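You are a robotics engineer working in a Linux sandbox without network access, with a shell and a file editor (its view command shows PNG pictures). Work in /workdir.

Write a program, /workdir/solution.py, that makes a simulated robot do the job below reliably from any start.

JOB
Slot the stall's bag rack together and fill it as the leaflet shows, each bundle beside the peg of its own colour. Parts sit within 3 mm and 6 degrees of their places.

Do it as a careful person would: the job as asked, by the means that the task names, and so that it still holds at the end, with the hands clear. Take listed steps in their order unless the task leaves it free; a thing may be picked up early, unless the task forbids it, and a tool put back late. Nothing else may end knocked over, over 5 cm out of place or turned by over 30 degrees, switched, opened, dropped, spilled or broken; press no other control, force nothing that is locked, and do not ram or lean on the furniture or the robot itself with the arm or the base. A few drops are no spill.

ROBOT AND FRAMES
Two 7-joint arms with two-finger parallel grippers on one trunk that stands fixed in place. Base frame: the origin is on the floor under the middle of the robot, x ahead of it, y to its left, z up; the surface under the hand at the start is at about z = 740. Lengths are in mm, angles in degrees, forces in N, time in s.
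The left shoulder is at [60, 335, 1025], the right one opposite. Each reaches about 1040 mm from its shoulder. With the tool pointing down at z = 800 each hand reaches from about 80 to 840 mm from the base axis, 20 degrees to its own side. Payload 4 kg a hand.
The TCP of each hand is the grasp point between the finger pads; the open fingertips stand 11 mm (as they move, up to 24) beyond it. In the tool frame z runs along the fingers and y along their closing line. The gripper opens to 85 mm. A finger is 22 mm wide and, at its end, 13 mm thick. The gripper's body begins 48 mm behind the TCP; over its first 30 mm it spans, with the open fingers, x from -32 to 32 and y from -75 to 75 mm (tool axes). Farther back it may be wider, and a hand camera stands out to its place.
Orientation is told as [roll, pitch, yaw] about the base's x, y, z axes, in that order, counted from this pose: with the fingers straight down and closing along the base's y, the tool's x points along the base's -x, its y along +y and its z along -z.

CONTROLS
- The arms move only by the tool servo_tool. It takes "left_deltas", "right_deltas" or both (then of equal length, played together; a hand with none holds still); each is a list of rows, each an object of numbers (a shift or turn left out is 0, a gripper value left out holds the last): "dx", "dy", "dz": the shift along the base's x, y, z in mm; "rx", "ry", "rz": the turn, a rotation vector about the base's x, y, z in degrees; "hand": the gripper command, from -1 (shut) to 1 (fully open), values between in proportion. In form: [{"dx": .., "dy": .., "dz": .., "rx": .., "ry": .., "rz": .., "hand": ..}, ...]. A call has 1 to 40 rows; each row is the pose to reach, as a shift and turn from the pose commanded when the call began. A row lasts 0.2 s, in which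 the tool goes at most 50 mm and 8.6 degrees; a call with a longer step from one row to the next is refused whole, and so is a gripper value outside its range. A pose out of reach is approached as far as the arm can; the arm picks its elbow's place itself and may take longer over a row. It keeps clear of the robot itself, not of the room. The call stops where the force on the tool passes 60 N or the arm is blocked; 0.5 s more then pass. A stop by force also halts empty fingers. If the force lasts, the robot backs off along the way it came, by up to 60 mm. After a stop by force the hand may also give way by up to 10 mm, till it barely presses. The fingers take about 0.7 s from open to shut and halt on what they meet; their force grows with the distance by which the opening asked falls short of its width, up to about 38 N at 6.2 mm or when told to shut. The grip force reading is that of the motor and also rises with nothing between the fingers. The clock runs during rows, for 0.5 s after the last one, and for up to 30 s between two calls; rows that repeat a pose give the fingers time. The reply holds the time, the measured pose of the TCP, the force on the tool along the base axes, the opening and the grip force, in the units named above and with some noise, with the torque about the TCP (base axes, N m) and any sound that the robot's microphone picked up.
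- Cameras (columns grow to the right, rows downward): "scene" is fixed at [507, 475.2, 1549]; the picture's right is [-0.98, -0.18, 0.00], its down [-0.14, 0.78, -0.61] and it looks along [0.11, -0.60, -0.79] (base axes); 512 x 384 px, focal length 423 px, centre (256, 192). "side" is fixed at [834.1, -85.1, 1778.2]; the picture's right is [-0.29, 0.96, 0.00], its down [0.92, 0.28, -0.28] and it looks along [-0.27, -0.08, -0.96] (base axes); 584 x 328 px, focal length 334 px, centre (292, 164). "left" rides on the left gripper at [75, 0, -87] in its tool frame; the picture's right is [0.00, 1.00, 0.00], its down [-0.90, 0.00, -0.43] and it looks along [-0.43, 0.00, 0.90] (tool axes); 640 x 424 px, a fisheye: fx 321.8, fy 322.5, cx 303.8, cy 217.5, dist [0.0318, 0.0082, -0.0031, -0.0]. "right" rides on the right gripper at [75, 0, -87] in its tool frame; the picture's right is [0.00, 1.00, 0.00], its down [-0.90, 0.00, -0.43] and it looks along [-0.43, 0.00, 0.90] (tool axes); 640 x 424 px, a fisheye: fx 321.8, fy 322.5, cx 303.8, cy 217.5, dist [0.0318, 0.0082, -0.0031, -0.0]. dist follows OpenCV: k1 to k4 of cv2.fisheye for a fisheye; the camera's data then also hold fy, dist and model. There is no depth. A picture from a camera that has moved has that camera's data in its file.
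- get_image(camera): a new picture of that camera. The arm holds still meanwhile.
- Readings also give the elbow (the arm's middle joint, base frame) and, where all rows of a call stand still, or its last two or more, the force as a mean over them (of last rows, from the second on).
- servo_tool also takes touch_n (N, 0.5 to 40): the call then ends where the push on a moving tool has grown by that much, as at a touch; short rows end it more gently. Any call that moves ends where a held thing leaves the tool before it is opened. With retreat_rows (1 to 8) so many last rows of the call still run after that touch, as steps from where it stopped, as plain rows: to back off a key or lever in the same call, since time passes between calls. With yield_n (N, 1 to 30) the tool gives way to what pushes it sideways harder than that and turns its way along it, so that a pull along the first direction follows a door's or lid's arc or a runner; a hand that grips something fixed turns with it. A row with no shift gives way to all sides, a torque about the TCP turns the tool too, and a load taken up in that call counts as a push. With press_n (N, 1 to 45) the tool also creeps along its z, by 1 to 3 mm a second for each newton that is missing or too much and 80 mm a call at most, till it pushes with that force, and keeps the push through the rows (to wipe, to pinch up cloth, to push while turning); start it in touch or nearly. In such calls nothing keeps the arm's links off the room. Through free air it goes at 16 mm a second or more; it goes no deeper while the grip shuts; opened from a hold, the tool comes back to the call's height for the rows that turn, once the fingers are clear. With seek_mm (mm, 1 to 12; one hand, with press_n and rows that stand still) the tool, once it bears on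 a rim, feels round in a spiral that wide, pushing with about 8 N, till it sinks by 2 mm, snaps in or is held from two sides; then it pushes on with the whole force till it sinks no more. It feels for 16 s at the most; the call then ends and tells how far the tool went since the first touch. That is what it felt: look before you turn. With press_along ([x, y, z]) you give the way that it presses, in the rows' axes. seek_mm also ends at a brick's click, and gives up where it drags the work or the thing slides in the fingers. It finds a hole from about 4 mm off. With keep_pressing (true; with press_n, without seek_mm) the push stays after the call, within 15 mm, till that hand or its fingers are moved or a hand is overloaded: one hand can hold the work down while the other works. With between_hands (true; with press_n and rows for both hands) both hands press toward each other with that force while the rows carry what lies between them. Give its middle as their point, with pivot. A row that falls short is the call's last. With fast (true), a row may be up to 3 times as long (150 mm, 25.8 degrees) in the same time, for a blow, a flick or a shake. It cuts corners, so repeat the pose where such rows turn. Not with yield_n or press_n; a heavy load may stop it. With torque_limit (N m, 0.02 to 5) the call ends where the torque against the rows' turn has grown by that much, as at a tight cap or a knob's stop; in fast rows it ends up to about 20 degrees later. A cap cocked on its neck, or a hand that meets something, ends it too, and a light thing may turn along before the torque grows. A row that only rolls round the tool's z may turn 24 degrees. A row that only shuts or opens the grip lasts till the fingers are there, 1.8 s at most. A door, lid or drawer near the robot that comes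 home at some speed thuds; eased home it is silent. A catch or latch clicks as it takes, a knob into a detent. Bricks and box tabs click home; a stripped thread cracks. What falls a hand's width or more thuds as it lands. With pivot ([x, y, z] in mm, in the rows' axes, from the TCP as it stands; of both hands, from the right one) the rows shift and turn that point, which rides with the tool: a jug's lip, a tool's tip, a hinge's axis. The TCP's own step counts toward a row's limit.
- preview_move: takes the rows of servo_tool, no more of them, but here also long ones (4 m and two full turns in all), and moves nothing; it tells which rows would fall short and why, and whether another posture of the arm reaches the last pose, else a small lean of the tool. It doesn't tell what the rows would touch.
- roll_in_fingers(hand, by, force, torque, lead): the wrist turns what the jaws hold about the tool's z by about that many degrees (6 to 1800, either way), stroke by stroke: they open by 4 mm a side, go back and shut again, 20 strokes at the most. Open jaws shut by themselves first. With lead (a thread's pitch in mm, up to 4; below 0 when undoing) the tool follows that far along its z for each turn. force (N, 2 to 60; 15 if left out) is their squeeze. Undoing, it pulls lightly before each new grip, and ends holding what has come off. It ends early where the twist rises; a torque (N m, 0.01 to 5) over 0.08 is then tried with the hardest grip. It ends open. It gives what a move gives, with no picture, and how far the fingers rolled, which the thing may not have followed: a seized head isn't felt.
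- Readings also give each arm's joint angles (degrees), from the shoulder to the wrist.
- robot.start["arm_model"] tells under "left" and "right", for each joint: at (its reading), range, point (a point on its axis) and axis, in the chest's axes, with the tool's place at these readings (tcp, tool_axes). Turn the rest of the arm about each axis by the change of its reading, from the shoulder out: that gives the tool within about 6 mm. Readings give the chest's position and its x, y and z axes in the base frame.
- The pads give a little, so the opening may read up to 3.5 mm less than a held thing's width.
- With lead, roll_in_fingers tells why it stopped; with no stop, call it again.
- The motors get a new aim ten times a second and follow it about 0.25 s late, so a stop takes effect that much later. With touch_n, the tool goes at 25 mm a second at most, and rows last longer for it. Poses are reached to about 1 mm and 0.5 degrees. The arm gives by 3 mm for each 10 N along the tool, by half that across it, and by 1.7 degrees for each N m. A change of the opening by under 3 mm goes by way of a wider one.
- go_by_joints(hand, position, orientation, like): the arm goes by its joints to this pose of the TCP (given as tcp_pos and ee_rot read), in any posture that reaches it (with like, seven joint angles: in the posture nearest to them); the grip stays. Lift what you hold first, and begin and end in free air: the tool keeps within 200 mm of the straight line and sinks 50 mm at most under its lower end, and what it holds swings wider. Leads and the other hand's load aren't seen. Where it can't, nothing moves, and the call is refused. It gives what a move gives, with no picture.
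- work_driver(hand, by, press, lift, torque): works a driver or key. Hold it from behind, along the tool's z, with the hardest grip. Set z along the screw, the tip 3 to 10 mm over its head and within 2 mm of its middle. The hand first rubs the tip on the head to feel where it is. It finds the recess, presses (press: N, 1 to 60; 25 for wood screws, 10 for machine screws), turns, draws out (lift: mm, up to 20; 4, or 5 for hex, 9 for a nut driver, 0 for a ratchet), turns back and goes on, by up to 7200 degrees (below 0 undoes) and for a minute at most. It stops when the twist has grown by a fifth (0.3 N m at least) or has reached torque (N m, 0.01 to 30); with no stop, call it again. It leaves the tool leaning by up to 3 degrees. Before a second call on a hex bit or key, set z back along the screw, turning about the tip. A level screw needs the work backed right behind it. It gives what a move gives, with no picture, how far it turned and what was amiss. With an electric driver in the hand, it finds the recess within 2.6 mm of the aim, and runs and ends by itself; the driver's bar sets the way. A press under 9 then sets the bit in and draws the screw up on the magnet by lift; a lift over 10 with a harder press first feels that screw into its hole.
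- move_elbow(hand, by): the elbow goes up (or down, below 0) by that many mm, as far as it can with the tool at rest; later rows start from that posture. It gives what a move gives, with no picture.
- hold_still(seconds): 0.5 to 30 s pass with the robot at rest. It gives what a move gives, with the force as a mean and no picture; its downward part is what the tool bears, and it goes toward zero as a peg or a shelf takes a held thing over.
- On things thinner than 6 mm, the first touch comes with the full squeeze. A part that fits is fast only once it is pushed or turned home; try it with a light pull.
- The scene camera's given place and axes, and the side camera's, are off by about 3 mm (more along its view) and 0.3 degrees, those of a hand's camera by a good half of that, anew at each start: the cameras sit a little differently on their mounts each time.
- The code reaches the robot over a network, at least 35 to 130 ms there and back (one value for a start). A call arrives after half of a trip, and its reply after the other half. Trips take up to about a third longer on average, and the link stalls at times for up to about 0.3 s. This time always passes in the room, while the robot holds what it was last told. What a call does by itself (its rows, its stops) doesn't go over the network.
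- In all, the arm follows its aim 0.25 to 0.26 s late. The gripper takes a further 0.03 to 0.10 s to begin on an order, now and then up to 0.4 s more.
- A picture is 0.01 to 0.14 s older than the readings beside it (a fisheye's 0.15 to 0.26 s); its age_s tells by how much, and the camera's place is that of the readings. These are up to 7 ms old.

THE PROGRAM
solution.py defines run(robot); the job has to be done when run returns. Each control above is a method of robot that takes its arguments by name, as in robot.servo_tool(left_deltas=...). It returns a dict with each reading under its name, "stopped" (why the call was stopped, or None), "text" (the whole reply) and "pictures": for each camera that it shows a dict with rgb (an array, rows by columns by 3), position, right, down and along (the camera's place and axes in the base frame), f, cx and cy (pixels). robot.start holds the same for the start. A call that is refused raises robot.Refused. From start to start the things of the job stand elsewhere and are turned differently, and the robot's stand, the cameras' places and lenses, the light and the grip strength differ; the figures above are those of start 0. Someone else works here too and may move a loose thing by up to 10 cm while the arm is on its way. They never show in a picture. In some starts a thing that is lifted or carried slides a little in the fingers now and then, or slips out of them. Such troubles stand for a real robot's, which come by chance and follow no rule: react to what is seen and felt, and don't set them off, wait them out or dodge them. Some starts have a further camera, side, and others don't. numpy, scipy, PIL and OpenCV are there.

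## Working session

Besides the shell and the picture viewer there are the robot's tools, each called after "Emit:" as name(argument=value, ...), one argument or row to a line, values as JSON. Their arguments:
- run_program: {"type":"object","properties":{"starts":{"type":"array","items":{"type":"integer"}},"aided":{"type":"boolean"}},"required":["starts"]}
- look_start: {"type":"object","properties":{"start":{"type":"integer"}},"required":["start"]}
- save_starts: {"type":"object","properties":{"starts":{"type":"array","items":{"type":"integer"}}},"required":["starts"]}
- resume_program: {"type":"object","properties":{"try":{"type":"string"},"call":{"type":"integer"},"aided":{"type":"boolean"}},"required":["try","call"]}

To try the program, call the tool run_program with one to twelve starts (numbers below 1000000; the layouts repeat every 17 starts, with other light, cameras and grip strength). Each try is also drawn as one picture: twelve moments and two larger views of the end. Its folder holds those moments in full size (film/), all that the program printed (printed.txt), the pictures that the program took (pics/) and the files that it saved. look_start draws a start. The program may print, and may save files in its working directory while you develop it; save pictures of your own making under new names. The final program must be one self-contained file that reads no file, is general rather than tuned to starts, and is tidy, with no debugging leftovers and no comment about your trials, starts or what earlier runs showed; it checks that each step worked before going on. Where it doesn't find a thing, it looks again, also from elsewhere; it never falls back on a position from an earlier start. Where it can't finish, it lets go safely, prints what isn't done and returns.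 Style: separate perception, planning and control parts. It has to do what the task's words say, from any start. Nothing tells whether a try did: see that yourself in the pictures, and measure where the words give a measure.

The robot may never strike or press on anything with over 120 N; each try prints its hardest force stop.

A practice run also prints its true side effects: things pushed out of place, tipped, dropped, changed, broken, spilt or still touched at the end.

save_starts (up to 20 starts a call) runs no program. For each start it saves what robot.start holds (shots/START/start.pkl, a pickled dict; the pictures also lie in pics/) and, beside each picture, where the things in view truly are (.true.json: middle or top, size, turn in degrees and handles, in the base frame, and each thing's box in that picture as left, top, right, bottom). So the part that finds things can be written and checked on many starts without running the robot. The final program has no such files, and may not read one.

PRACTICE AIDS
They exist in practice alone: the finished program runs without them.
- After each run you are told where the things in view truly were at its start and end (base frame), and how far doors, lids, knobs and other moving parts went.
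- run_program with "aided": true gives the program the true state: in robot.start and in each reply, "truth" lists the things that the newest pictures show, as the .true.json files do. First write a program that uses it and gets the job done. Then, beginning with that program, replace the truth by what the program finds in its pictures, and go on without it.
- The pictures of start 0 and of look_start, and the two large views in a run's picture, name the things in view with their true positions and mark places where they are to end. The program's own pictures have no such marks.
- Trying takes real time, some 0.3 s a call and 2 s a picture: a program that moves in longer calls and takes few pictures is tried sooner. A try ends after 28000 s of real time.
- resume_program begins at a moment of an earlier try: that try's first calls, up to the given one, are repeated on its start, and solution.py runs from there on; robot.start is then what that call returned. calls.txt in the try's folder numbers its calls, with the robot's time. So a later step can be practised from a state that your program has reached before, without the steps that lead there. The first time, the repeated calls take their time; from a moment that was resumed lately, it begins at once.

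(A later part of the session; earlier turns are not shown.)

```bash
cd /workdir; cat src/40_scene.py; cat /tmp/a7.py; cat dev/rp.py
```

```text
# ======================================================================================================
# What is known about the table
# ======================================================================================================

@dataclass(eq=False)
class Place:
    """A place for a part, in one of the scene's frames."""
    frame: str
    local: np.ndarray
    depth: float = 0.0                # how far the part sinks in between other things
    awry: bool = False                # the part has fallen there, and does not stand as such parts do


@dataclass(eq=False)
class Part:
    shape: Shape
    colour: str
    place: Place = None               # None while it is held or lost
    seat: Place = None                # the seat in the rack that it fills
    held: bool = False
    last: np.ndarray = None           # its pose when it was lost
    nudges: int = 0                   # how often it has been pushed toward the middle of its bay

    def __str__(self):
        return f'{self.colour} {self.shape.name}' if self.shape in (PEG, BUNDLE) else self.shape.name


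def seats_for(part):
    """The seats in the rack that a part may fill."""
    def seat(x, y, foot, depth):
        middle = -PEG.TIP if part.shape is PEG else part.shape.size[2] / 2
        return Place('rack', level(x, y, foot + middle, 90 * (part.shape is SIDE)), depth)

    if part.shape is SIDE:
        return [seat(x, 0, -SOCKET_DEPTH, SOCKET_DEPTH) for x in (GROOVE_X, -GROOVE_X)]
    if part.shape is WALL:
        return [seat(0, y, 0, SIDE.size[2] - SOCKET_DEPTH) for y in WALL_Y]
    if part.shape is POST:
        return [seat(x, POST_Y, -SOCKET_DEPTH, SOCKET_DEPTH) for x in (-POST_X, POST_X)]
    if part.shape is SIGN:
        depth = POST_SLOT + SIGN_NOTCH
        return [seat(0, POST_Y, POST.size[2] - SOCKET_DEPTH - depth, depth)]
    y = BAY_Y[COLOURS.index(part.colour)]
    return [seat(PEG_X, y, -SOCKET_DEPTH, SOCKET_DEPTH) if part.shape is PEG else seat(0, y, 0, WALL.size[2])]


class Scene:
    FIXTURES = {'rack': BASE, 'bar': BAR, 'stand': STAND, 'leaflet': LEAFLET}

    def __init__(self):
        self.frames = {'table': np.eye(4)}
        self.parts = ([Part(SIDE, 'teal') for _ in range(2)] + [Part(WALL, 'wood') for _ in WALL_Y]
                      + [Part(PEG, colour) for colour in COLOURS] + [Part(POST, 'wood') for _ in range(2)]
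                      + [Part(SIGN, 'orange')] + [Part(BUNDLE, colour) for colour in COLOURS])
        self.table = np.zeros((0, 3)), np.zeros(0)

    def all(self, shape):
        return [part for part in self.parts if part.shape is shape]

    def missing(self, shape):
        return [part for part in self.all(shape) if not part.place and not part.held]

    def due(self):
        """The parts that the leaflet's present step still asks for."""
        waiting = [part for part in self.parts if not part.seat]
        return [part for part in waiting if part.shape is waiting[0].shape]

    def middle(self):
        """The middle of the base, or of the workspace as long as the base has not been found."""
        if 'rack' not in self.frames:
            return shift(*np.reshape(WORKSPACE, (2, 2)).mean(1), TABLE)
        return BASE.boxes.at(self.frames['rack']).poses[0]

    def on_rack(self, part):
        x, y, _ = apply(inv(self.frames['rack']), place_of(self.pose(part.place))) if part.place else (np.inf,) * 3
        return BASE_OUTLINE[0] < x < BASE_OUTLINE[1] and BASE_OUTLINE[2] < y < BASE_OUTLINE[3]

    def plates(self):
        return [part for part in self.parts if part.shape in (SIDE, WALL, SIGN)]

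    def pose(self, place):
        return self.frames[place.frame] @ place.local

    def place_at(self, part, pose):
        """A part's pose as a place: in the frame of the fixture in which it stands, if there is one."""
        shape = part.shape
        lifted = np.array([shift(z=z) @ pose for z in np.arange(0, 3.1, 0.5)])
        pose = lifted[np.argmax(shape.boxes.gaps(lifted, self.floors()) > -0.3)]
        body, lean = shape.boxes.at(pose), angle(pose[:3, 2], Z)
        bottom = body.heights()[0].min()
        beside = [box.heights()[1][0] for box in self.boxes([part, 'leaflet']).each()
                  if body.gaps(np.eye(4)[None], box)[0] < 5]
        depth = float(np.clip(max(beside, default=0) - bottom, 0, 70))
        upright = shape is PEG or lean < (4 if shape in (POST, BUNDLE) else 12)
        foot = apply(pose, [(0, 0, shape.boxes.heights()[0].min())])
        for name in {PEG: ('rack', 'bar'), POST: ('rack', 'bar'), BUNDLE: ('rack',)}.get(shape, ('stand',)):
            if upright and name in self.frames:
                gap = self.FIXTURES[name].boxes.at(self.frames[name]).distances(foot).min()
                if gap < 3 and (depth > 6 or shape in (PEG, BUNDLE)):
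                    return Place(name, inv(self.frames[name]) @ pose, depth)
        standing = shape is PEG or (shape in (POST, BUNDLE) and upright and bottom < TABLE + 4)
        return Place('table', pose, depth, awry=not standing)

    def lose(self, part, pose=None):
        part.last = self.pose(part.place) if pose is None else pose
        part.place, part.seat, part.held = None, None, False

    def stored(self, name):
        return [part for part in self.parts if part.place and part.place.frame == name]

    def forget(self, name):
        for part in self.stored(name):
            part.place = None
        del self.frames[name]

    def fast(self, name):
        """The parts that stand in a fixture without play."""
        return [part for part in self.stored(name) if part.shape in (SIDE, WALL, POST) and (part.seat or name == 'bar')]

    def model(self, name):
        """A fixture together with the parts that stand fast in it, as one shape."""
        members = [(part.shape, part.place.local) for part in self.fast(name)]
        return assembly([(self.FIXTURES[name], np.eye(4)), *members])

    def things(self, without=()):
        """The shapes and poses of everything on the table but some parts, or fixtures given by name."""
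        return ([(shape, self.frames[name]) for name, shape in self.FIXTURES.items()
                 if name in self.frames and name not in without]
                + [(part.shape, self.pose(part.place)) for part in self.parts if part.place and part not in without])

    def boxes(self, without=()):
        return sum((shape.boxes.at(pose) for shape, pose in self.things(without)), Boxes())

    def room_at(self, spots):
        """How far spots lie from the table's edge and from anything unknown."""
        points, room = self.table
        cells = np.clip(np.round((spots - points[0])[..., :2] / 5), 0, (points[-1] - points[0])[:2] / 5).astype(int)
        return room.reshape(-1, int(np.ptp(points[:, 0]) / 5) + 1)[cells[..., 1], cells[..., 0]]

    def floors(self):
        return Boxes.spanning((0, 1500, -1500, 1500, TABLE - 100, TABLE)) + self.boxes([*self.parts, 'leaflet'])

    def obstacles(self, without=()):
        """What a hand has to keep clear of; it may come very near to the surfaces that parts rest on."""
        return self.floors().at(shift(z=-1.5)) + self.boxes([*without, 'rack', 'bar', 'stand'])

    def lookalikes(self, peg):
        """The things that show a peg's colour too."""
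        others = [part for part in self.parts if part is peg or part.colour != peg.colour]
        return self.boxes([*others, 'rack', 'bar', 'stand']).grown(2.5)

    def vacant(self, places, part=None):
        """Those of some places that are empty, but for a part that lies awry there."""
        taken = self.boxes([*self.FIXTURES, *([part] if part and part.place and part.place.awry else [])])
        return [place for place in places
                if place.frame in self.frames and taken.distances(place_of(self.pose(place))[None]).min(initial=99) > 5]

    def open_seats(self, part):
        taken = [other.seat.local for other in self.parts if other.seat and other is not part]
        return [seat for seat in seats_for(part) if all(distance(seat.local, local) > 1 for local in taken)]
import sys; sys.path.insert(0,'/workdir/dev')
from rp import *
import time
e=next(events('025_start169','find_missing')); sc,ob,args=e.load(); shots=args[0]
orig=sol.settle
def st(shape,pose,*a,**k):
    m=orig(shape,pose,*a,**k)
    if shape in (SIDE,WALL,SIGN): print('  ',shape.name,place_of(pose).round(),round(yaw_of(pose)),'->',place_of(m.pose).round(1),round(yaw_of(m.pose),1),round(m.support,2),m.count)
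    return m
sol.settle=st
ob.find_missing(shots)
for run,i in (('025_start163',54),('025_start163',102),('025_start169',283),('025_start165',None)):
  for e in events(run,'recheck'):
    if e.i!=i and i or e.i<30: continue
    sc,ob,args=e.load(); shots=args[0]
    for tie in (0,1):
        out=[]; sol.print=lambda *a,**k: out.append(str(a[1])[:6]+' '+str(a[2] and a[2][0])) if a[0].strip()=='confirm' else None
        sc,ob,args=e.load(); t0=time.process_time(); ob.recheck(ob.tie(shots) if tie else shots); print(run,e.i,tie,round(time.process_time()-t0),out)
    break
from dbg import *
def loadlog(run):
    f=sorted(glob.glob(f'/workdir/runs/{run}*/log.pkl'))[-1] if not run.startswith('/') else run
    log=pickle.load(open(f,'rb'))
    for _,_,rep in log:
        for p in (rep.get('pictures') or {}).values(): p['rgb']=cv2.imdecode(p['rgb'],1)
    return log
class End(Exception): pass
class Replay:
    class Refused(Exception): pass
    def __init__(s,log,stop=None,strict=True): s.log=log; s.start=log[0][2]; s.i=0; s.stop=stop or len(log)-1; s.strict=strict
    def __getattr__(s,name):
        def call(**kw):
            if s.i>=s.stop: raise End
            s.i+=1; n,k,rep=s.log[s.i]
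            if n!=name or set(k)!=set(kw) or (name=='get_image' and k!=kw): raise End(f'diverged at {s.i}: {n} {list(k)} vs {name} {list(kw)}')
            return rep
        return call
def replay(run,stop=None,quiet=True):
    """job state just before call stop+1"""
    import builtins
    r=Replay(loadlog(run),stop); job=Job(r)
    sol.print=(lambda *a,**k:None) if quiet else (lambda *a,**k:builtins.print('[%d]'%r.i,*a))
    try: job.do()
    except End as e:
        if e.args: print(e)
    except Setback as e: print('Setback',e)
    sol.print=builtins.print
    return job,r
def calls(run,stop=None):
    """replay and collect every match_part call: (index, part, pose, shots, slack, blockers, span, match, kind, truth)"""
    import builtins,inspect
    r=Replay(loadlog(run),stop); job=Job(r); out=[]; orig=Observer.match_part
    def mp(self,part,pose,shots,slack,blockers,span=0.0):
        m=orig(self,part,pose,shots,slack,blockers,span)
        tr=[t for k in (r.i-1,r.i) for t in (r.log[k][2].get('truth') or [])] if r.log[r.i-1][0]=='get_image' else r.log[r.i][2].get('truth')
        out.append(dict(i=r.i,part=copy.copy(part),pose=pose,shots=shots,slack=slack,blockers=blockers,span=span,match=m,kind=inspect.stack()[1].function,truth=tr,look=self.scene.lookalikes(part) if part.shape is PEG else None,hands={h.side:h.pose for h in (job.left,job.right)},rack=self.scene.frames['rack']))
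        return m
    Observer.match_part=mp; sol.print=lambda *a,**k:None
    try: job.do()
    except (End,Setback) as e: print('end',r.i,e)
    Observer.match_part=orig; sol.print=builtins.print
    for c in out:
        c['shape']=c['part'].shape.name; c['colour']=c['part'].colour; del c['part']
    return out
SHAPES={s.name:s for s in (SIDE,WALL,SIGN,POST,BUNDLE,PEG)}
def show(c,poses=None,half=110,k=2,gamma=.8):
    ims=[]; shp=SHAPES[c['shape']]
    poses=poses or [c['match'].pose if c['match'] else c['pose']]
    for sh in c['shots']:
        u,v=sh.project(place_of(poses[0]))[0]; H,W=sh.rgb.shape[:2]; u=np.clip(u,half,W-half); v=np.clip(v,half,H-half)
        im=draw(sh,[(shp,p,col) for p,col in zip(poses,((0,255,255),(255,0,255)))],k=k,blockers=c['blockers'],crop=(u-half,u+half,v-half,v+half),gamma=gamma)
        im=cv2.resize(im,(int(2*half*k),)*2); cv2.putText(im,f"{c['i']} {c['kind']}",(5,18),0,.6,(255,255,0),2); ims.append(im)
    return ims
NAMES={'side':'slotted side','wall':'cross wall','sign':'stall sign','post':'sign post','peg':'marker peg','bundle':'bag bundle'}
def dataset(*runs):
    for run in runs:
        for c in pickle.load(open(f'/tmp/set_{run}.pkl','rb')):
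            c['run']=run; c['get']=lambda c=c:[Shot(s['pic'],s['boxes'],s['pose']) for s in c['shots']]
            ts=[t for t in c['truth'] or [] if NAMES[c['shape']] in t['name'] and (c['shape'] not in('peg','bundle') or c['colour'] in t['name'])]
            c['t']=min(ts,key=lambda t:length(t['centre']-place_of(c['pose'])),default=None)
            yield c
def terr(c,pose):
    t=c['t']
    if t is None or pose is None: return None
    ctr=apply(pose,[0,0,-7]) if c['shape']=='peg' else place_of(pose)
    return np.r_[(ctr-t['centre'])@pose[:3,:3],angle(pose[:3,2],Z)-t['tilt']]
def fmt(v): return '-' if v is None else '['+' '.join('%.1f'%x for x in v)+']'
def pose_of(rep,s):
    roll,pitch,yaw=rep[f'{s}_ee_rot']; return shift(*rep[f'{s}_tcp_pos'])@turn(Z,yaw)@turn(Y,pitch)@turn(X,roll)@DOWN
def rawlog(run):
    out=[]
    for name in sorted(glob.glob(sorted(glob.glob(f'/workdir/runs/{run}*'))[-1]+'/log*.pkl')):
        f=open(name,'rb')
        try:
            while True: out.append(pickle.load(f))
        except Exception: pass
    return out
def pic(log,i):
    p=dict(list(log[i][2]['pictures'].values())[0]); p['rgb']=cv2.imdecode(p['rgb'],1); return p
def tr(log,i,name=''): return [t for t in log[i][2].get('truth') or [] if name in t['name']]
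class Ev:
    def __init__(s,log,e,run): s.log,s.e,s.i,s.name,s.run=log,e,e['i'],e['name'],run
    def unpack(s,v,scene):
        k=v[0]
        if k=='shot':
            p=dict(s.log[v[1][0]][2]['pictures'][v[1][1]]); p['rgb']=cv2.imdecode(p['rgb'],1)
            sh=Shot(p,Boxes(v[3],v[4]),v[2]); sh._i=v[1]; return sh
        if k=='part': return scene.parts[v[1]]
        if k=='boxes': return Boxes(v[1],v[2])
        if k=='place': return Place(**{a:b for a,b in v[1].items() if a!='snug'})
        if k=='match': return Match(**v[1])
        if k=='shape': return SHAPES[v[1]]
        if k=='list': return [s.unpack(x,scene) for x in v[1]]
        return v[1]
    def scene(s,which='scene'):
        sc=Scene(); d=s.e[which]; sc.frames=dict(d['frames'])
        for p,(a,b,h) in zip(sc.parts,d['parts']): p.place=s.unpack(a,sc); p.seat=p.place if b[0]=='place' else None; p.held=h
        for p,l in zip(sc.parts,d.get('last',())): p.last=l
        return sc
    def load(s):
        sc=s.scene(); return sc,Observer(sc),[s.unpack(a,sc) for a in s.e['args']]
    def part(s):
        return next((Scene().parts[a[1]] for a in s.e['args'] if a[0]=='part'),None)
    def truth(s,part,near):
        ts=[t for k in (s.i-1,s.i) for t in tr(s.log,k,NAMES[part.shape.name]) if part.shape not in (PEG,BUNDLE) or part.colour in t['name']]
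        t=min(ts,key=lambda t:length(t['centre']-near),default=None)
        return t if t and length(t['centre']-near)<40 else None
def events(runs,*names):
    for run in runs.split():
        log=rawlog(run)
        for e in pickle.load(open(sorted(glob.glob(f'/workdir/runs/{run}*'))[-1]+'/events.pkl','rb')):
            if not names or e['name'] in names: yield Ev(log,e,run)
R10='010_start5 010_start0 010_start13 010_start2 010_start3 010_start12'
```

```bash
cd /workdir; sed -n 278,480p src/55_plan.py
```

```text
        """A cost for grasps near those that have failed, so that the next try is made another way."""
        changes = [poses - move.grasp for move in self.failures[part, arm]]
        return sum(4 * np.exp(-(length(place_of(change)) / 25) ** 2 - (length(change[:, :3, 2]) / 0.4) ** 2)
                   for change in changes)

    def variants(self, part, place, picking):
        """The part's poses in the grip at a place, with their costs and drops.

        The closing fingers can tip a plate within its slot. A bundle can be tipped in its bay, so that a finger fits
        between it and its neighbour; else it is let go a little above its seat, and must then be held near its middle.
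        """
        shape, local = part.shape, place.local
        if picking and place.frame == 'stand':
            pivot = shift(z=7 - shape.size[2] / 2)
            foot = level(*place_of(local @ pivot), yaw_of(local))
            return [(foot @ turn(X, lean) @ inv(pivot), abs(lean), 0.0) for lean in (0, -2.5, 2.5, -4.5, 4.5)]
        if picking or shape is not BUNDLE or not place.depth:
            return [(local, 0.0, 0.0)]
        edges = [(shift(*shape.size / 2 * (0, side, -1)), -2.5 * side) for side in (1, -1)]
        return ([(local, 0.0, 0.0)] + [(local @ edge @ turn(X, lean) @ inv(edge), 1.0, 0.0) for edge, lean in edges]
                + [(local, 2 + 0.5 * drop, drop) for drop in np.arange(9.0, 40.0, 3.0)])

    def options(self, part, place, arm, picking, ignored=(), grasps=None):
        """For each of some grasps, the cost of its best use at a place (or infinity), and that use."""
        grasps, frame = grasps or GRASPS[part.shape], self.scene.frames[place.frame]
        rescue = grasps.rescue
        variants = [(place.local, 0.0, 0.0)] if rescue else self.variants(part, place, picking)
        variants = [(pose @ turned, cost, drop) for turned in grasps.symmetries for pose, cost, drop in variants]
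        tools = np.array([shift(z=drop) @ frame @ local for local, _, drop in variants])[:, None] @ grasps.poses
        margins = np.minimum(arm.margin(tools), arm.margin(shift(z=place.depth + 12) @ tools))
        if rescue:
            margins = np.minimum(margins, arm.margin(tools @ shift(z=-APPROACH)))
        margins[arm.margin(arm.pulled_in(shift(z=place.depth + 60) @ tools), strict=False) < 0] = 0
        costs = (np.array([cost for _, cost, _ in variants])[:, None] + 0.08 * np.maximum(45 - margins, 0)
                 + 0.03 * np.maximum(angle(tools[..., :3, 2], -Z) - 45, 0)
                 + 0.01 * np.maximum(-arm.sign * tools[..., 1, 3], 0))
        flattest = 0.1 if rescue else -0.94 if part.shape is PEG and not picking else -0.3
        off_middle = abs(apply(grasps.poses, [PAD_DEPTH * Z])[:, 0, 0])
        costs += np.outer([drop > 0 for _, _, drop in variants], 0.45 * off_middle)
        costs[(margins < 1) | (tools[..., 2, 2] > flattest)] = np.inf
        for pose in self.blocked if rescue else ():
            costs[(length(place_of(tools - pose)) < 15) & (length((tools - pose)[..., :3, 2]) < 0.2)
                  & (abs(tools[..., :3, 1] @ pose[:3, 1]) > 0.95)] = np.inf
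        others = self.scene.obstacles([part, *ignored]).near(place_of(self.scene.pose(place)), 420)
        live = np.isfinite(costs)
        costs[live] += clearance_cost(gripper_boxes(grasps.width).gaps(tools[live], others, 10.0))
        live = np.isfinite(costs)
        itself = part.shape.boxes.at(self.scene.pose(place)) if picking and part.shape is not PEG else Boxes()
        widths = np.array(grasps.openings if picking else [grasps.width + grasps.play])
        gaps = np.array([np.minimum(gripper_boxes(width, APPROACH * rescue).gaps(tools[live], others + itself, 10.0),
                                    (width - grasps.width) / 2 if picking else 10.0) for width in widths])
        openings = np.zeros(costs.shape)
        openings[live] = widths[gaps.argmax(0)]
        costs[live] += clearance_cost(gaps.max(0))
        best = costs.argmin(0)
        return costs.min(0), [Option(variants[v][0], openings[v, g], variants[v][2]) for g, v in enumerate(best)]

    def moves(self, part, stops, ignored=()):
        """The cheapest chain of moves that takes a part to one of the last stops, by way of the earlier ones.

        The stops are given as lists of places; the search takes in one more list at a time, from the last.
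        """
        grasps = GRASPS[part.shape]

        @cache
        def at(place, arm, picking):
            return self.options(part, place, arm, picking, ignored)

        def hop(source, target):
            found = []
            for arm in self.arms:
                pick_costs, picks = at(source, arm, True)
                if np.isfinite(pick_costs).any():
                    put_costs, puts = at(target, arm, False)
                    costs = pick_costs + put_costs + grasps.costs + self.wear(part, arm, grasps.poses)
                    g = costs.argmin()
                    found.append(Move(part, arm, grasps.poses[g], grasps.width, costs[g], picks[g], target, puts[g]))
            return cheapest(found)

        def best_chain(source, onward):
            return min(([move, *rest] for target, rest in onward if (move := hop(source, target))),
                       key=cost_of, default=None)

        if part.place.awry or not any(np.isfinite(at(part.place, arm, True)[0]).any() for arm in self.arms):
            return self.rescue(part, ignored, False)
        onward = [(place, []) for place in stops[-1]]
        for places in stops[-2::-1]:
            if (chain := best_chain(part.place, onward)) and cost_of(chain) < 45:
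                return chain
            onward += [(place, chain) for place in places if (chain := best_chain(place, onward))]
        upright = self.scene.pose(part.place)[2, 2] > 0.97
        stored = part.place.frame in ('bar', 'stand') and part.place.depth > 6 and upright
        return best_chain(part.place, onward) or self.rescue(part, ignored, stored)

    def rescues(self, part):
        """The grasps for a fallen part; those with no width leave it unknown how the part is then held."""
        if part.shape is not PEG:
            return RESCUES[part.shape]
        return RESCUES[PEG] + snatches(self.scene.pose(part.place), self.scene.frames['rack'])

    def rescue(self, part, ignored, stored):
        """A chain that takes a part up by any grasp from which there is a way on, or else snatches it.

        For a part that is well stored already, only a way to its seat is of any use.
        """
        found = []
        for grasps, arm in itertools.product(self.rescues(part), self.arms):
            costs, picks = self.options(part, part.place, arm, True, ignored, grasps)
            costs += grasps.costs + self.wear(part, arm, grasps.poses)
            costs += [100 if not grasps.width else 0 if usual(pose) else 6 for pose in grasps.poses]
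            found += [Move(part, arm, grasps.poses[g], grasps.width, costs[g], picks[g])
                      for g in np.flatnonzero(np.isfinite(costs))]
        (seats, stops), best = self.destinations(part) if found else ([], []), None
        for move in sorted((move for move in found if move.width), key=lambda move: move.cost)[:60]:
            if best and best[1].cost < 60 and move.cost > best[0].cost + 3:
                break
            if onward := self.onward(part, move.arm, move.grasp, move.width, places=(seats, [] if stored else stops)):
                to_rack = not onward.target or onward.target.frame == 'rack'
                onward.cost += 50 * (part.shape not in (BUNDLE, PEG) and part in self.scene.due() and not to_rack)
                best = min(best, [move, onward], key=cost_of)
        snatch = cheapest(move for move in found if not move.width and not stored)
        return best or (snatch and [snatch])

    def slides(self, part):
        """The free ways along which a part could be slid, each with the more cost the less it opens the part up."""
        scene, pose = self.scene, self.scene.pose(part.place)
        body, others = part.shape.boxes.at(pose), scene.obstacles([part]).near(place_of(pose), 450)
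        tools = [(gripper_boxes(grasps.openings[0]), (pose @ grasps.poses)[(pose @ grasps.poses)[:, 2, 2] < -0.5])
                 for grasps in self.rescues(part)]
        stride = sum(len(poses) for _, poses in tools) // 150 + 1
        lengthwise = yaw_of(pose @ turn(Y, 90 * (part.shape in (PEG, POST))))
        runs = np.arange(0.0, 50 + 0.8 * part.shape.size.max(), 5.0)
        found = []
        for heading in range(0, 360, 15):
            moves = np.array([shift(*apply(turn(Z, lengthwise + heading), run * X)) for run in runs])
            gaps = body.gaps(moves, others, 2.0)
            free = (gaps > min(gaps[0], 0) - 3) & (scene.room_at(place_of(moves @ pose)) > 25)
            ways = []
            for move in moves[np.minimum.accumulate(free) & (runs > 15)][::-3]:
                count = sum(np.sum(hand.gaps(move @ poses[::stride], others, 3.0) > 2)
                            for hand, poses in tools if len(poses))
                ways.append((40 / (count + 1) + length(place_of(move)) / 25 + 3 * (heading % 180 > 0), place_of(move)))
            found += sorted(ways, key=lambda way: way[0])[:2]
        return sorted(found, key=lambda way: way[0])

    def shove(self, part):
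        """A chain of one move, in which the shut fingers slide a fallen part out of a corner."""
        scene, pose = self.scene, self.scene.pose(part.place)
        if not (part.place.awry or part.shape is PEG and (part.place.frame == 'table' or pose[2, 2] < 0.9)):
            return None
        others, hand, found = scene.obstacles([part]).near(place_of(pose), 450), gripper_boxes(0, APPROACH), []
        for (cost, slide), drag in itertools.product(self.slides(part), (False, True)):
            if found and cost + 14 * drag > cheapest(found).cost:
                continue
            starts, run = nudges(part.shape, pose, unit(slide), others, drag), slide + RUN_UP * unit(slide) * (not drag)
            shares = np.linspace(0, 1, int(length(run) / 12) + 2)
            paths = np.array([shift(*share * run) for share in shares])[:, None] @ starts
            gaps = hand.gaps(paths.reshape(-1, 4, 4), others, 10.0).reshape(paths.shape[:2]).min(0)
            aside = length(np.cross(apply(starts, [finger_reach(0) * Z])[:, 0] - place_of(pose), unit(slide)))
            for arm in self.arms if len(starts) else ():
                costs = (cost + 14 * drag + aside / 8 + clearance_cost(gaps) / 2 + angle(starts[:, :3, 2], -Z) / 15
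                         + 2 * self.wear(part, arm, inv(pose) @ starts))
                costs[arm.margin(paths).min(0) < 1] = np.inf
                if np.isfinite(costs.min()):
                    start = inv(pose) @ starts[costs.argmin()]
                    found.append(Move(part, arm, start, 0.0, costs.min(), slide=run, drag=drag))
        return [cheapest(found)] if found else None

    def centre(self, part):
        """A chain of one move, in which the shut fingers push a bundle by its end to the middle of its own bay."""
        scene, seat = self.scene, seats_for(part)[0]
        meant = scene.pose(seat)
        offset = apply(inv(meant), place_of(scene.pose(part.place)))
        if part.shape is not BUNDLE or part.place.awry or length(offset) > 8:
            return None
        end, tilts = np.sign(offset[0]), np.tile((0, -12, 12, -24, 24), 2)
        poses = np.array([pinch(end * (BUNDLE.size[0] / 2 + FINGER), BUNDLE.size[2] / 2 - 16, tilt, yaw)
                          for tilt, yaw in zip(tilts, np.repeat((90, -90), 5))]) @ shift(z=-finger_reach(0))
        slide = -end * RUN_UP * meant[:3, 0]
        costs = abs(tilts) / 12 + clearance_cost(gripper_boxes(0).gaps(meant @ poses, scene.obstacles([part]), 10.0))
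        move = cheapest(Move(part, arm, pose, 0.0, cost + 0.08 * max(45 - margin, 0), target=seat, slide=slide)
                        for arm in self.arms for pose, cost, margin in zip(poses, costs, arm.margin(meant @ poses))
                        if margin > 1)
        return move and [move]

    def destinations(self, part):
        """The seats and the stops that a held part may be taken to, as lists of places, best first."""
        return [[seat] for seat in self.seats(part) if part in self.scene.due()], self.stops_for(part)[::-1]

    def onward(self, part, arm, grasp, width, regrip=False, places=None):
        """Where a held part can go: to its seat, to a stop, or to either of them by way of the other hand."""
        held = GRASPS[part.shape].only(grasp, width)
        seats, stops = places or self.destinations(part)
        to_seat, to_stop = (self.set_down, seats), (self.set_down, stops)
        by_hand = (self.hand_over, seats + stops)
        if by_stem(part, grasp):
            ways = [by_hand]
        elif part.shape is PEG:
            ways = [to_seat, to_stop][::-1 if regrip else 1] + [(self.lend, seats + stops)]
        elif regrip or not usual(grasp):
            ways = [to_stop, by_hand, to_seat] if regrip or part.shape is BUNDLE else [by_hand, to_stop, to_seat]
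        elif part.shape is BUNDLE:
            ways = [to_seat, to_stop, by_hand]
```

```bash
cd /workdir; cat src/60_control.py; cat src/20_shapes.py | sed -n 100,198p; cat src/50_reach.py | head -60
```

```text
# ======================================================================================================
# Control
# ======================================================================================================

class Setback(Exception):
    """A step did not work out; the job plans anew."""


class Lost(Setback):
    """Something is not where it was thought to be; the job looks over the table before it plans anew."""


class Hand:
    """One hand: its readings, its camera, what it holds and its basic moves."""

    def __init__(self, robot, side):
        self.robot, self.side, self.readings = robot, side, robot.start
        self.arm = Arm(side, robot.start['arm_model'][side], np.array(robot.start['chest position']))
        self.mount = CAMERA_MOUNT
        self.other = None
        self.part = None
        self.grip = np.eye(4)         # the held part's pose in the tool frame
        self.span = 0.0               # the held part's width between the pads
        self.balked = False           # whether the held part has failed to go in, as one does that has slid
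        self.pose = self.measured()   # the tool's pose, as a blend of what was commanded and what was read
        self.gain = 1.0               # the share of the last reading in that blend

    def reading(self, name):
        return np.array(self.readings[f'{self.side}_{name}'], float)

    def measured(self):
        roll, pitch, yaw = self.reading('ee_rot')
        return shift(*self.reading('tcp_pos')) @ turn(Z, yaw) @ turn(Y, pitch) @ turn(X, roll) @ DOWN

    @property
    def width(self):
        return float(self.reading('width'))

    @property
    def spin(self):
        return -self.arm.sign * self.reading('joint angles')[6]

    def holds(self, span, spare=np.inf):
        """Whether the opening fits something of this width between the pads."""
        return span > 0 and -min(3.5, 0.6 * span) < self.width - span < spare

    def take(self, part, grasp, span, pose):
        """Note that the pads have closed on a part, which they square up, from a pose in which it was last seen."""
        grip = inv(grasp)
        self.part, self.span, self.balked = part, span, False
        self.grip = grip @ twist(sliding_freedoms(grip) * untwist(grasp @ inv(self.pose) @ pose))
        part.place, part.seat, part.held = None, None, True

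    def load(self):
        """The held part in the tool frame."""
        return self.part.shape.boxes.at(self.grip) if self.part else Boxes()

    def body(self, width=None):
        return gripper_boxes(width or self.width) + self.load()

    def boxes(self):
        """The room that the hand and its arm take up."""
        elbow, wrist = self.reading('elbow'), apply(self.pose, -self.arm.hand * Z)
        return (gripper_boxes(self.width).at(self.pose) + Boxes.bar(wrist, elbow, 45)
                + Boxes.bar(elbow, self.arm.shoulder, 50))

    def shot_of(self, picture):
        return Shot(picture, self.boxes().grown(1.0) + self.other.boxes(), self.pose @ self.mount)

    def look(self):
        return self.shot_of(self.robot.get_image(camera=self.side)['pictures'][self.side])

    def servo(self, poses, opening=None, **options):
        """Play poses as the rows of one call; tells whether the hand got to the last of them."""
        start, rows = self.pose, []
        for pose in poses:
            six = np.r_[place_of(pose) - place_of(start), untwist(pose @ inv(start))[3:]]
            rows.append(dict(zip(('dx', 'dy', 'dz', 'rx', 'ry', 'rz'), np.round(six, 3).tolist())))
            if opening is not None:
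                rows[-1]['hand'] = float(np.clip(opening / 42.5 - 1, -1, 1))
        self.readings = self.other.readings = self.robot.servo_tool(**{f'{self.side}_deltas': rows}, **options)
        missed = untwist(inv(poses[-1]) @ self.measured())
        if self.readings['stopped'] or length(missed[:3]) > 5: print('   servo', self.side, missed.round(1), self.reading('wrist_force'), (self.readings['stopped'] or '')[:90])  # DBG
        free = not self.readings['stopped'] and 'press_n' not in options
        arrived = free and length(missed[:3]) < 7 and length(missed[3:]) < 3
        doubt = self.gain + 0.05 + 1.7 * min(distance(start, poses[-1]) / 80, 1)
        self.gain = doubt / (doubt + 1) if arrived else 1.0
        self.pose = poses[-1] @ twist(self.gain * missed)
        return arrived

    @property
    def wound_up(self):
        """Whether the shoulder is turned the other way round, where its first joint soon runs out of range."""
        first, second = self.reading('joint angles')[:2]
        return abs(first) > 95 or second < -30

    def swing_to(self, goal):
        """Go to a pose by the joints, and take the usual posture there."""
        self.readings = self.other.readings = self.robot.go_by_joints(
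            hand=self.side, position=place_of(goal).tolist(), like=[-15, 15, 0, 95, 0, 70, 0],
            orientation=Rotation.from_matrix((goal @ DOWN)[:3, :3]).as_euler('xyz', degrees=True).tolist())
        self.pose, self.gain = self.measured(), 1.0
        print('   unwound', self.side, self.reading('joint angles'), self.readings['stopped'])  # DBG

    def follow(self, legs, opening=None, mm=40.0, degrees=7.0, **options):
        """Follow finely sampled paths one after the other, coming to rest between them."""
        rows, last = [], self.pose
        for leg in legs:
            if distance(last, leg[-1]) > 0.05 or turned_between(np.array([last, *leg])).sum() > 0.05:
                rows += [*resample(np.array([last, *leg]), mm, degrees), leg[-1]]
                last = leg[-1]
        rows = np.array([*rows, last])
        turned = turned_between(np.array([self.pose, *rows])).cumsum()
        calls = np.maximum(np.arange(len(rows)) // 40, 0) if turned[-1] < 150 else (turned // 140).astype(int)
        parts = [piece for call in np.unique(calls)
                 for piece in np.array_split(rows[calls == call], (np.sum(calls == call) + 39) // 40)]
        return all(self.servo(piece, opening, **options) for piece in parts)

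    def glide(self, goal, **options):
        """Go straight to a pose nearby."""
        return self.follow([self.arm.pulled_in(line(self.pose, goal))], **options)

    def feel(self, goal, force, mm=5.0):
        """Go straight to a pose, gently, unless something pushes back with this force."""
        return self.glide(goal, mm=mm, degrees=2.0, touch_n=force)

    def rise(self, by, force=15.0):
        return self.feel(shift(z=by) @ self.pose, force)

    def advance(self, by, force=15.0, mm=5.0):
        """Go along the fingers, or back if by is negative."""
        return self.feel(self.pose @ shift(z=by), force, mm)

    def seek(self, radius):
        """Feel round on a rim for the way in, and push down."""
        self.servo([self.pose] * 3, press_n=11.0, press_along=[0, 0, -1], seek_mm=radius)

    def open(self, width):
        self.servo([self.pose] * 2, width)

    def shut(self):
        self.open(0.0)
    return Shape(name, boxes, prism(notched(width, height, **slots), thickness))


COLOURS = ('red', 'green', 'purple', 'orange')        # from the sign's end to the front, as on the leaflet
# Paints, by hue, least saturation and how far brightness makes up for saturation (see tones_of).
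PAINTS = {'red': (10, 0.45, 0), 'green': (-147, 0.3, 0), 'purple': (68, 0.33, 0), 'orange': (-54, 0.54, 0.7),
          'teal': (172, 0.22, 0), 'wood': (-52, 0.13, 0)}
WALL_Y = (96.0, 48.0, 0.0, -48.0, -96.0)
BAY_Y = (72.0, 24.0, -24.0, -72.0)
GROOVE_X, PEG_X, POST_X, POST_Y = 88.5, 122.0, 60.0, 132.0
BASE_HEIGHT, BAR_HEIGHT, SOCKET_DEPTH = 22.0, 20.0, 14.0
POST_SLOT, SIGN_NOTCH, BAND = 26.0, 12.0, 13.0
TABLE, STAND_FLOOR = 740.0, 6.0
WORKSPACE = (180, 980, -700, 560)
BAR_HOLES = (-130.0, -78.0, -26.0, 26.0)
BAR_POSTS = (78.0, 130.0)
STAND_SLOTS = np.arange(-140.0, 141.0, 40.0)

SIDE = plate('side', 228, 6, 68, slots=WALL_Y[::-1], slot_width=7.0, depth=27.0)
WALL = plate('wall', 208, 6, 64, slots=(-GROOVE_X, GROOVE_X), depth=-27.0)
SIGN = plate('sign', 200, 4, 70, slots=(-POST_X, POST_X), slot_width=16.4, depth=-SIGN_NOTCH)
SIGN.lines = np.vstack([SIGN.lines] + [                                # its printed panels
    loop([(-94.5, y, -19.6), (94.5, y, -19.6), (94.5, y, 29.5), (-94.5, y, 29.5)], 12.0) for y in (-2, 2)])
POST = plate('post', 16, 16, 140, slots=(0,), slot_width=4.4, depth=POST_SLOT)
POST.lines = POST.lines[:, [1, 0, 2, 4, 3, 5]]                         # its slot runs along x, as the sign does
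POST.flips = [flip @ turn(Z, degrees) for flip in POST.flips for degrees in (0, 90)]
BUNDLE = plate('bundle', 163, 34, 103)
BUNDLE.lines = np.vstack([BUNDLE.lines] + [                            # its band
    segment((x, y, z), end, spacing) for x in (-BAND, BAND) for y, z in ((-17, 51.5), (17, -51.5))
    for end, spacing in (((x, -y, z), 3.0), ((x, y, -z), 10.0))])
PEG = PegShape()

# The rack's frame lies on the base's top face, midway between the grooves: x toward the pegs, y toward the sign.
BASE_OUTLINE = (-107.75, 138.25, -126.0, 152.0)
BASE = Shape('base', Boxes.spanning((*BASE_OUTLINE, -BASE_HEIGHT, 0)), np.vstack(
    [rectangle(*BASE_OUTLINE, 0, 16.0)]
    + [rectangle(x - 3.2, x + 3.2, -114.2, 114.2, 0, 10.0) for x in (-GROOVE_X, GROOVE_X)]
    + [rectangle(x - 8.2, x + 8.2, POST_Y - 8.2, POST_Y + 8.2, 0, 4.0) for x in (-POST_X, POST_X)]
    + [circle(PEG_X, y, 0, 4.2) for y in BAY_Y]))
# The bar in which the pegs and posts are kept; its frame lies on its top face with x toward the posts.
BAR = Shape('bar', Boxes.spanning((-154, 154, -20, 20, -BAR_HEIGHT, 0)), np.vstack(
    [rectangle(-154, 154, -20, 20, z, 14.0) for z in (0, -BAR_HEIGHT)] + [circle(x, 0, 0, 4.2) for x in BAR_HOLES]
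    + [segment((x, -18, z), (x, 18, z), 2.5) for x in (-154, 154) for z in (0, -BAR_HEIGHT)]))

# The plates' stand; its frame lies on the table, with x along the plates.
STAND_COMBS = ((-48, -28), (28, 48))
STAND = Shape('stand', Boxes.spanning((-79.5, 79.5, -157.5, 157.5, 0, STAND_FLOOR),
                                      *((*comb, -157.5, 157.5, STAND_FLOOR, 22) for comb in STAND_COMBS)), np.vstack(
    [rectangle(-79.5, 79.5, -157.5, 157.5, STAND_FLOOR, 12.0)]
    + [rectangle(*comb, y + 4, y + 36, 22) for comb in STAND_COMBS for y in STAND_SLOTS[:-1]]))
# The leaflet's board; its frame lies midway on its foot, with z up the board and x out of its back.
LEAFLET = Shape('leaflet', Boxes.spanning((0, 4, -210, 210, 0, 300)),
                loop([(0, -210, 0), (0, 210, 0), (0, 210, 300), (0, -210, 300)], 14.0))
LEAFLET_LEAN = 30.0

# The edges of the open finger pads in the tool frame, by which a hand's camera is located on its mount.
PADS = Shape('pads', Boxes.spanning((0, 1, 0, 1, -301, -300)), np.vstack([
    segment(np.multiply(a, (1, side, 1)), np.multiply(b, (1, side, 1)), spacing)
    for side in (-1, 1) for a, b, spacing in (
        ((11, 42.9, -24), (11, 42.9, 8), 3), ((11, 49.6, -24), (11, 49.6, 8), 3),
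        ((11, 42.9, 10.2), (11, 49.6, 10.2), 1.2), ((11, 42.9, -26.7), (11, 49.6, -26.7), 1.2),
        ((9, 42.6, 10.2), (-8, 42.6, 10.2), 2), ((-10.1, 42.6, -22), (-10.1, 42.6, 6), 3))]))
CAMERA_MOUNT = shift(75, 0, -87) @ turn(Y, -25.5) @ turn(Z, 90)
FINGER = 13.0                                         # a finger's thickness
PAD_DEPTH = 14.0                                      # how far beyond the TCP the pads bear on a held part
DOWN = turn(Y, 180)                                   # the tool's axes with the fingers straight down


def finger_reach(width):
    """How far the fingertips stand beyond the TCP at an opening."""
    return float(np.interp(width, (0, 20, 35, 47, 65, 85), (24.0, 23.6, 22.5, 21.0, 17.3, 11.0)))


def sliding_freedoms(grip):
    """Which of a held part's six freedoms the pads leave open, given its pose in the tool frame."""
    closing = abs(grip[1, :3]) > 0.7
    return np.r_[~closing, closing]


def gripper_boxes(width, back=0.0):
    """The hand at an opening, in the tool frame, with the room that it takes to draw back along its fingers."""
    y, tip = width / 2, finger_reach(width)
    pairs = [(-11, 11, y, y + FINGER, tip - 45, tip),                  # finger
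             (-13, 13, y + 3, y + 32, tip - 57, tip - 43),             # its lever
             (-13, 13, y + 25, y + 35, tip - 57, tip - 27),            # the lever's heel
             (-19.5, 19.5, min(y + 3, 6), y + 17, -60, tip - 45),      # inner link
             (-15, 15, 57, 75, -95, -36),                              # outer link
             (-30, 30, 20, 40, -100, -62),                             # the palm's flank
             (-26, 26, 38, 45, -130, -95)]
    mirrored = [(x0, x1, -y1, -y0, z0, z1) for x0, x1, y0, y1, z0, z1 in pairs]
    spans = [*pairs, *mirrored,
             (-30, 30, -24, 24, -100, -49),                            # palm
             (-15, 15, -57, 57, -95, -72),
             (-38, 38, -38, 38, -310, -100),                           # wrist
             (-54, -29, -17, 17, -122, -82),
             (38, 99, -16, 16, -128, -90),                             # camera
             (63, 90, -16, 16, -90, -83),
             (35, 82, -46, 46, -180, -128)]
    return Boxes.spanning(*(np.array(spans) - (0, 0, 0, 0, back, 0)))

# ======================================================================================================
# Planning: reach and paths
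# ======================================================================================================

class Arm:
    """What one arm can reach, judged with its elbow up."""

    def __init__(self, side, model, chest):
        joints = np.array(model['point'], float) + chest
        self.side, self.sign = side, 1.0 if side == 'left' else -1.0
        self.shoulder = np.r_[joints[0, :2], joints[1, 2]]
        self.upper, self.fore = length(joints[3] - joints[1]), length(joints[5] - joints[3])
        self.hand = length(np.array(model['tcp']) + chest - joints[5])

    def posture(self, tools):
        """For tool poses: the wrist's place, its bend, the hand's spin from the middle of its range, the forearm."""
        fingers = tools[..., :3, 2]
        wrist = place_of(tools) - self.hand * fingers
        span = np.minimum(length(wrist - self.shoulder), self.upper + self.fore - 1e-3)[..., None]
        out = unit(wrist - self.shoulder)
        up = unit(Z - out * out[..., 2:])
        along = (self.upper ** 2 - self.fore ** 2 + span ** 2) / (2 * span)
        forearm = (span - along) * out - np.sqrt(np.maximum(self.upper ** 2 - along ** 2, 0)) * up
        hinge = -unit(np.cross(forearm, fingers))
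        closing = tools[..., :3, 1]
        spin = np.degrees(np.arctan2(np.sum(np.cross(closing, hinge) * fingers, -1), np.sum(closing * hinge, -1)))
        return wrist, angle(forearm, fingers), spin, forearm

    def margin(self, tools, strict=True):
        """How far tool poses lie inside the arm's range, in mm of reach or their like; negative if outside."""
        wrist, bend, spin, forearm = self.posture(tools)
        span = length(wrist - self.shoulder)
        limits = [self.upper + self.fore - 3 - span, span - 270, 3 * (112 - bend), wrist[..., 0] - 160]
        if strict:
            roll = angle(np.cross(Z, wrist - self.shoulder), np.cross(forearm, tools[..., :3, 2]))
            limits += [3 * (bend - 15), 2 * (145 - abs(spin)), 2 * (90 - roll), wrist[..., 0] - 190,
                       self.sign * wrist[..., 1] + 130]
        return np.min(limits, 0)

    def gaps(self, tools, body, others):
        """Clearance of the hand (a body in the tool frame) and of the forearm from other boxes, up to 80 mm."""
        wrist, _, _, forearm = self.posture(tools)
        along = [others.distances(wrist - share * forearm).min(1) - 50 for share in np.linspace(0, 1, 6)]
        return np.min([body.gaps(tools, others, 80.0), *along], 0)

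    def parked(self):
        """A pose out to the arm's own side, from which the other arm is free to work."""
        return level(430, self.shoulder[1] + self.sign * 130, TABLE + 290, 180 + self.sign * 20) @ DOWN

    def pulled_in(self, tools):
        """Tool poses drawn level toward the shoulder as far as is needed to reach them."""
        out = self.posture(tools)[0] - self.shoulder
        limit = np.sqrt(np.maximum((self.upper + self.fore - 3.5) ** 2 - out[..., 2] ** 2, 0))
        tools = tools.copy()
        tools[..., :2, 3] -= unit(out[..., :2]) * np.maximum(length(out[..., :2]) - limit, 0)[..., None]
        return tools

    def yaw_and_lean(self, tool, spin=None):
        """A tool pose as a yaw, counted on through the last joint's range, and a lean from the vertical."""
```

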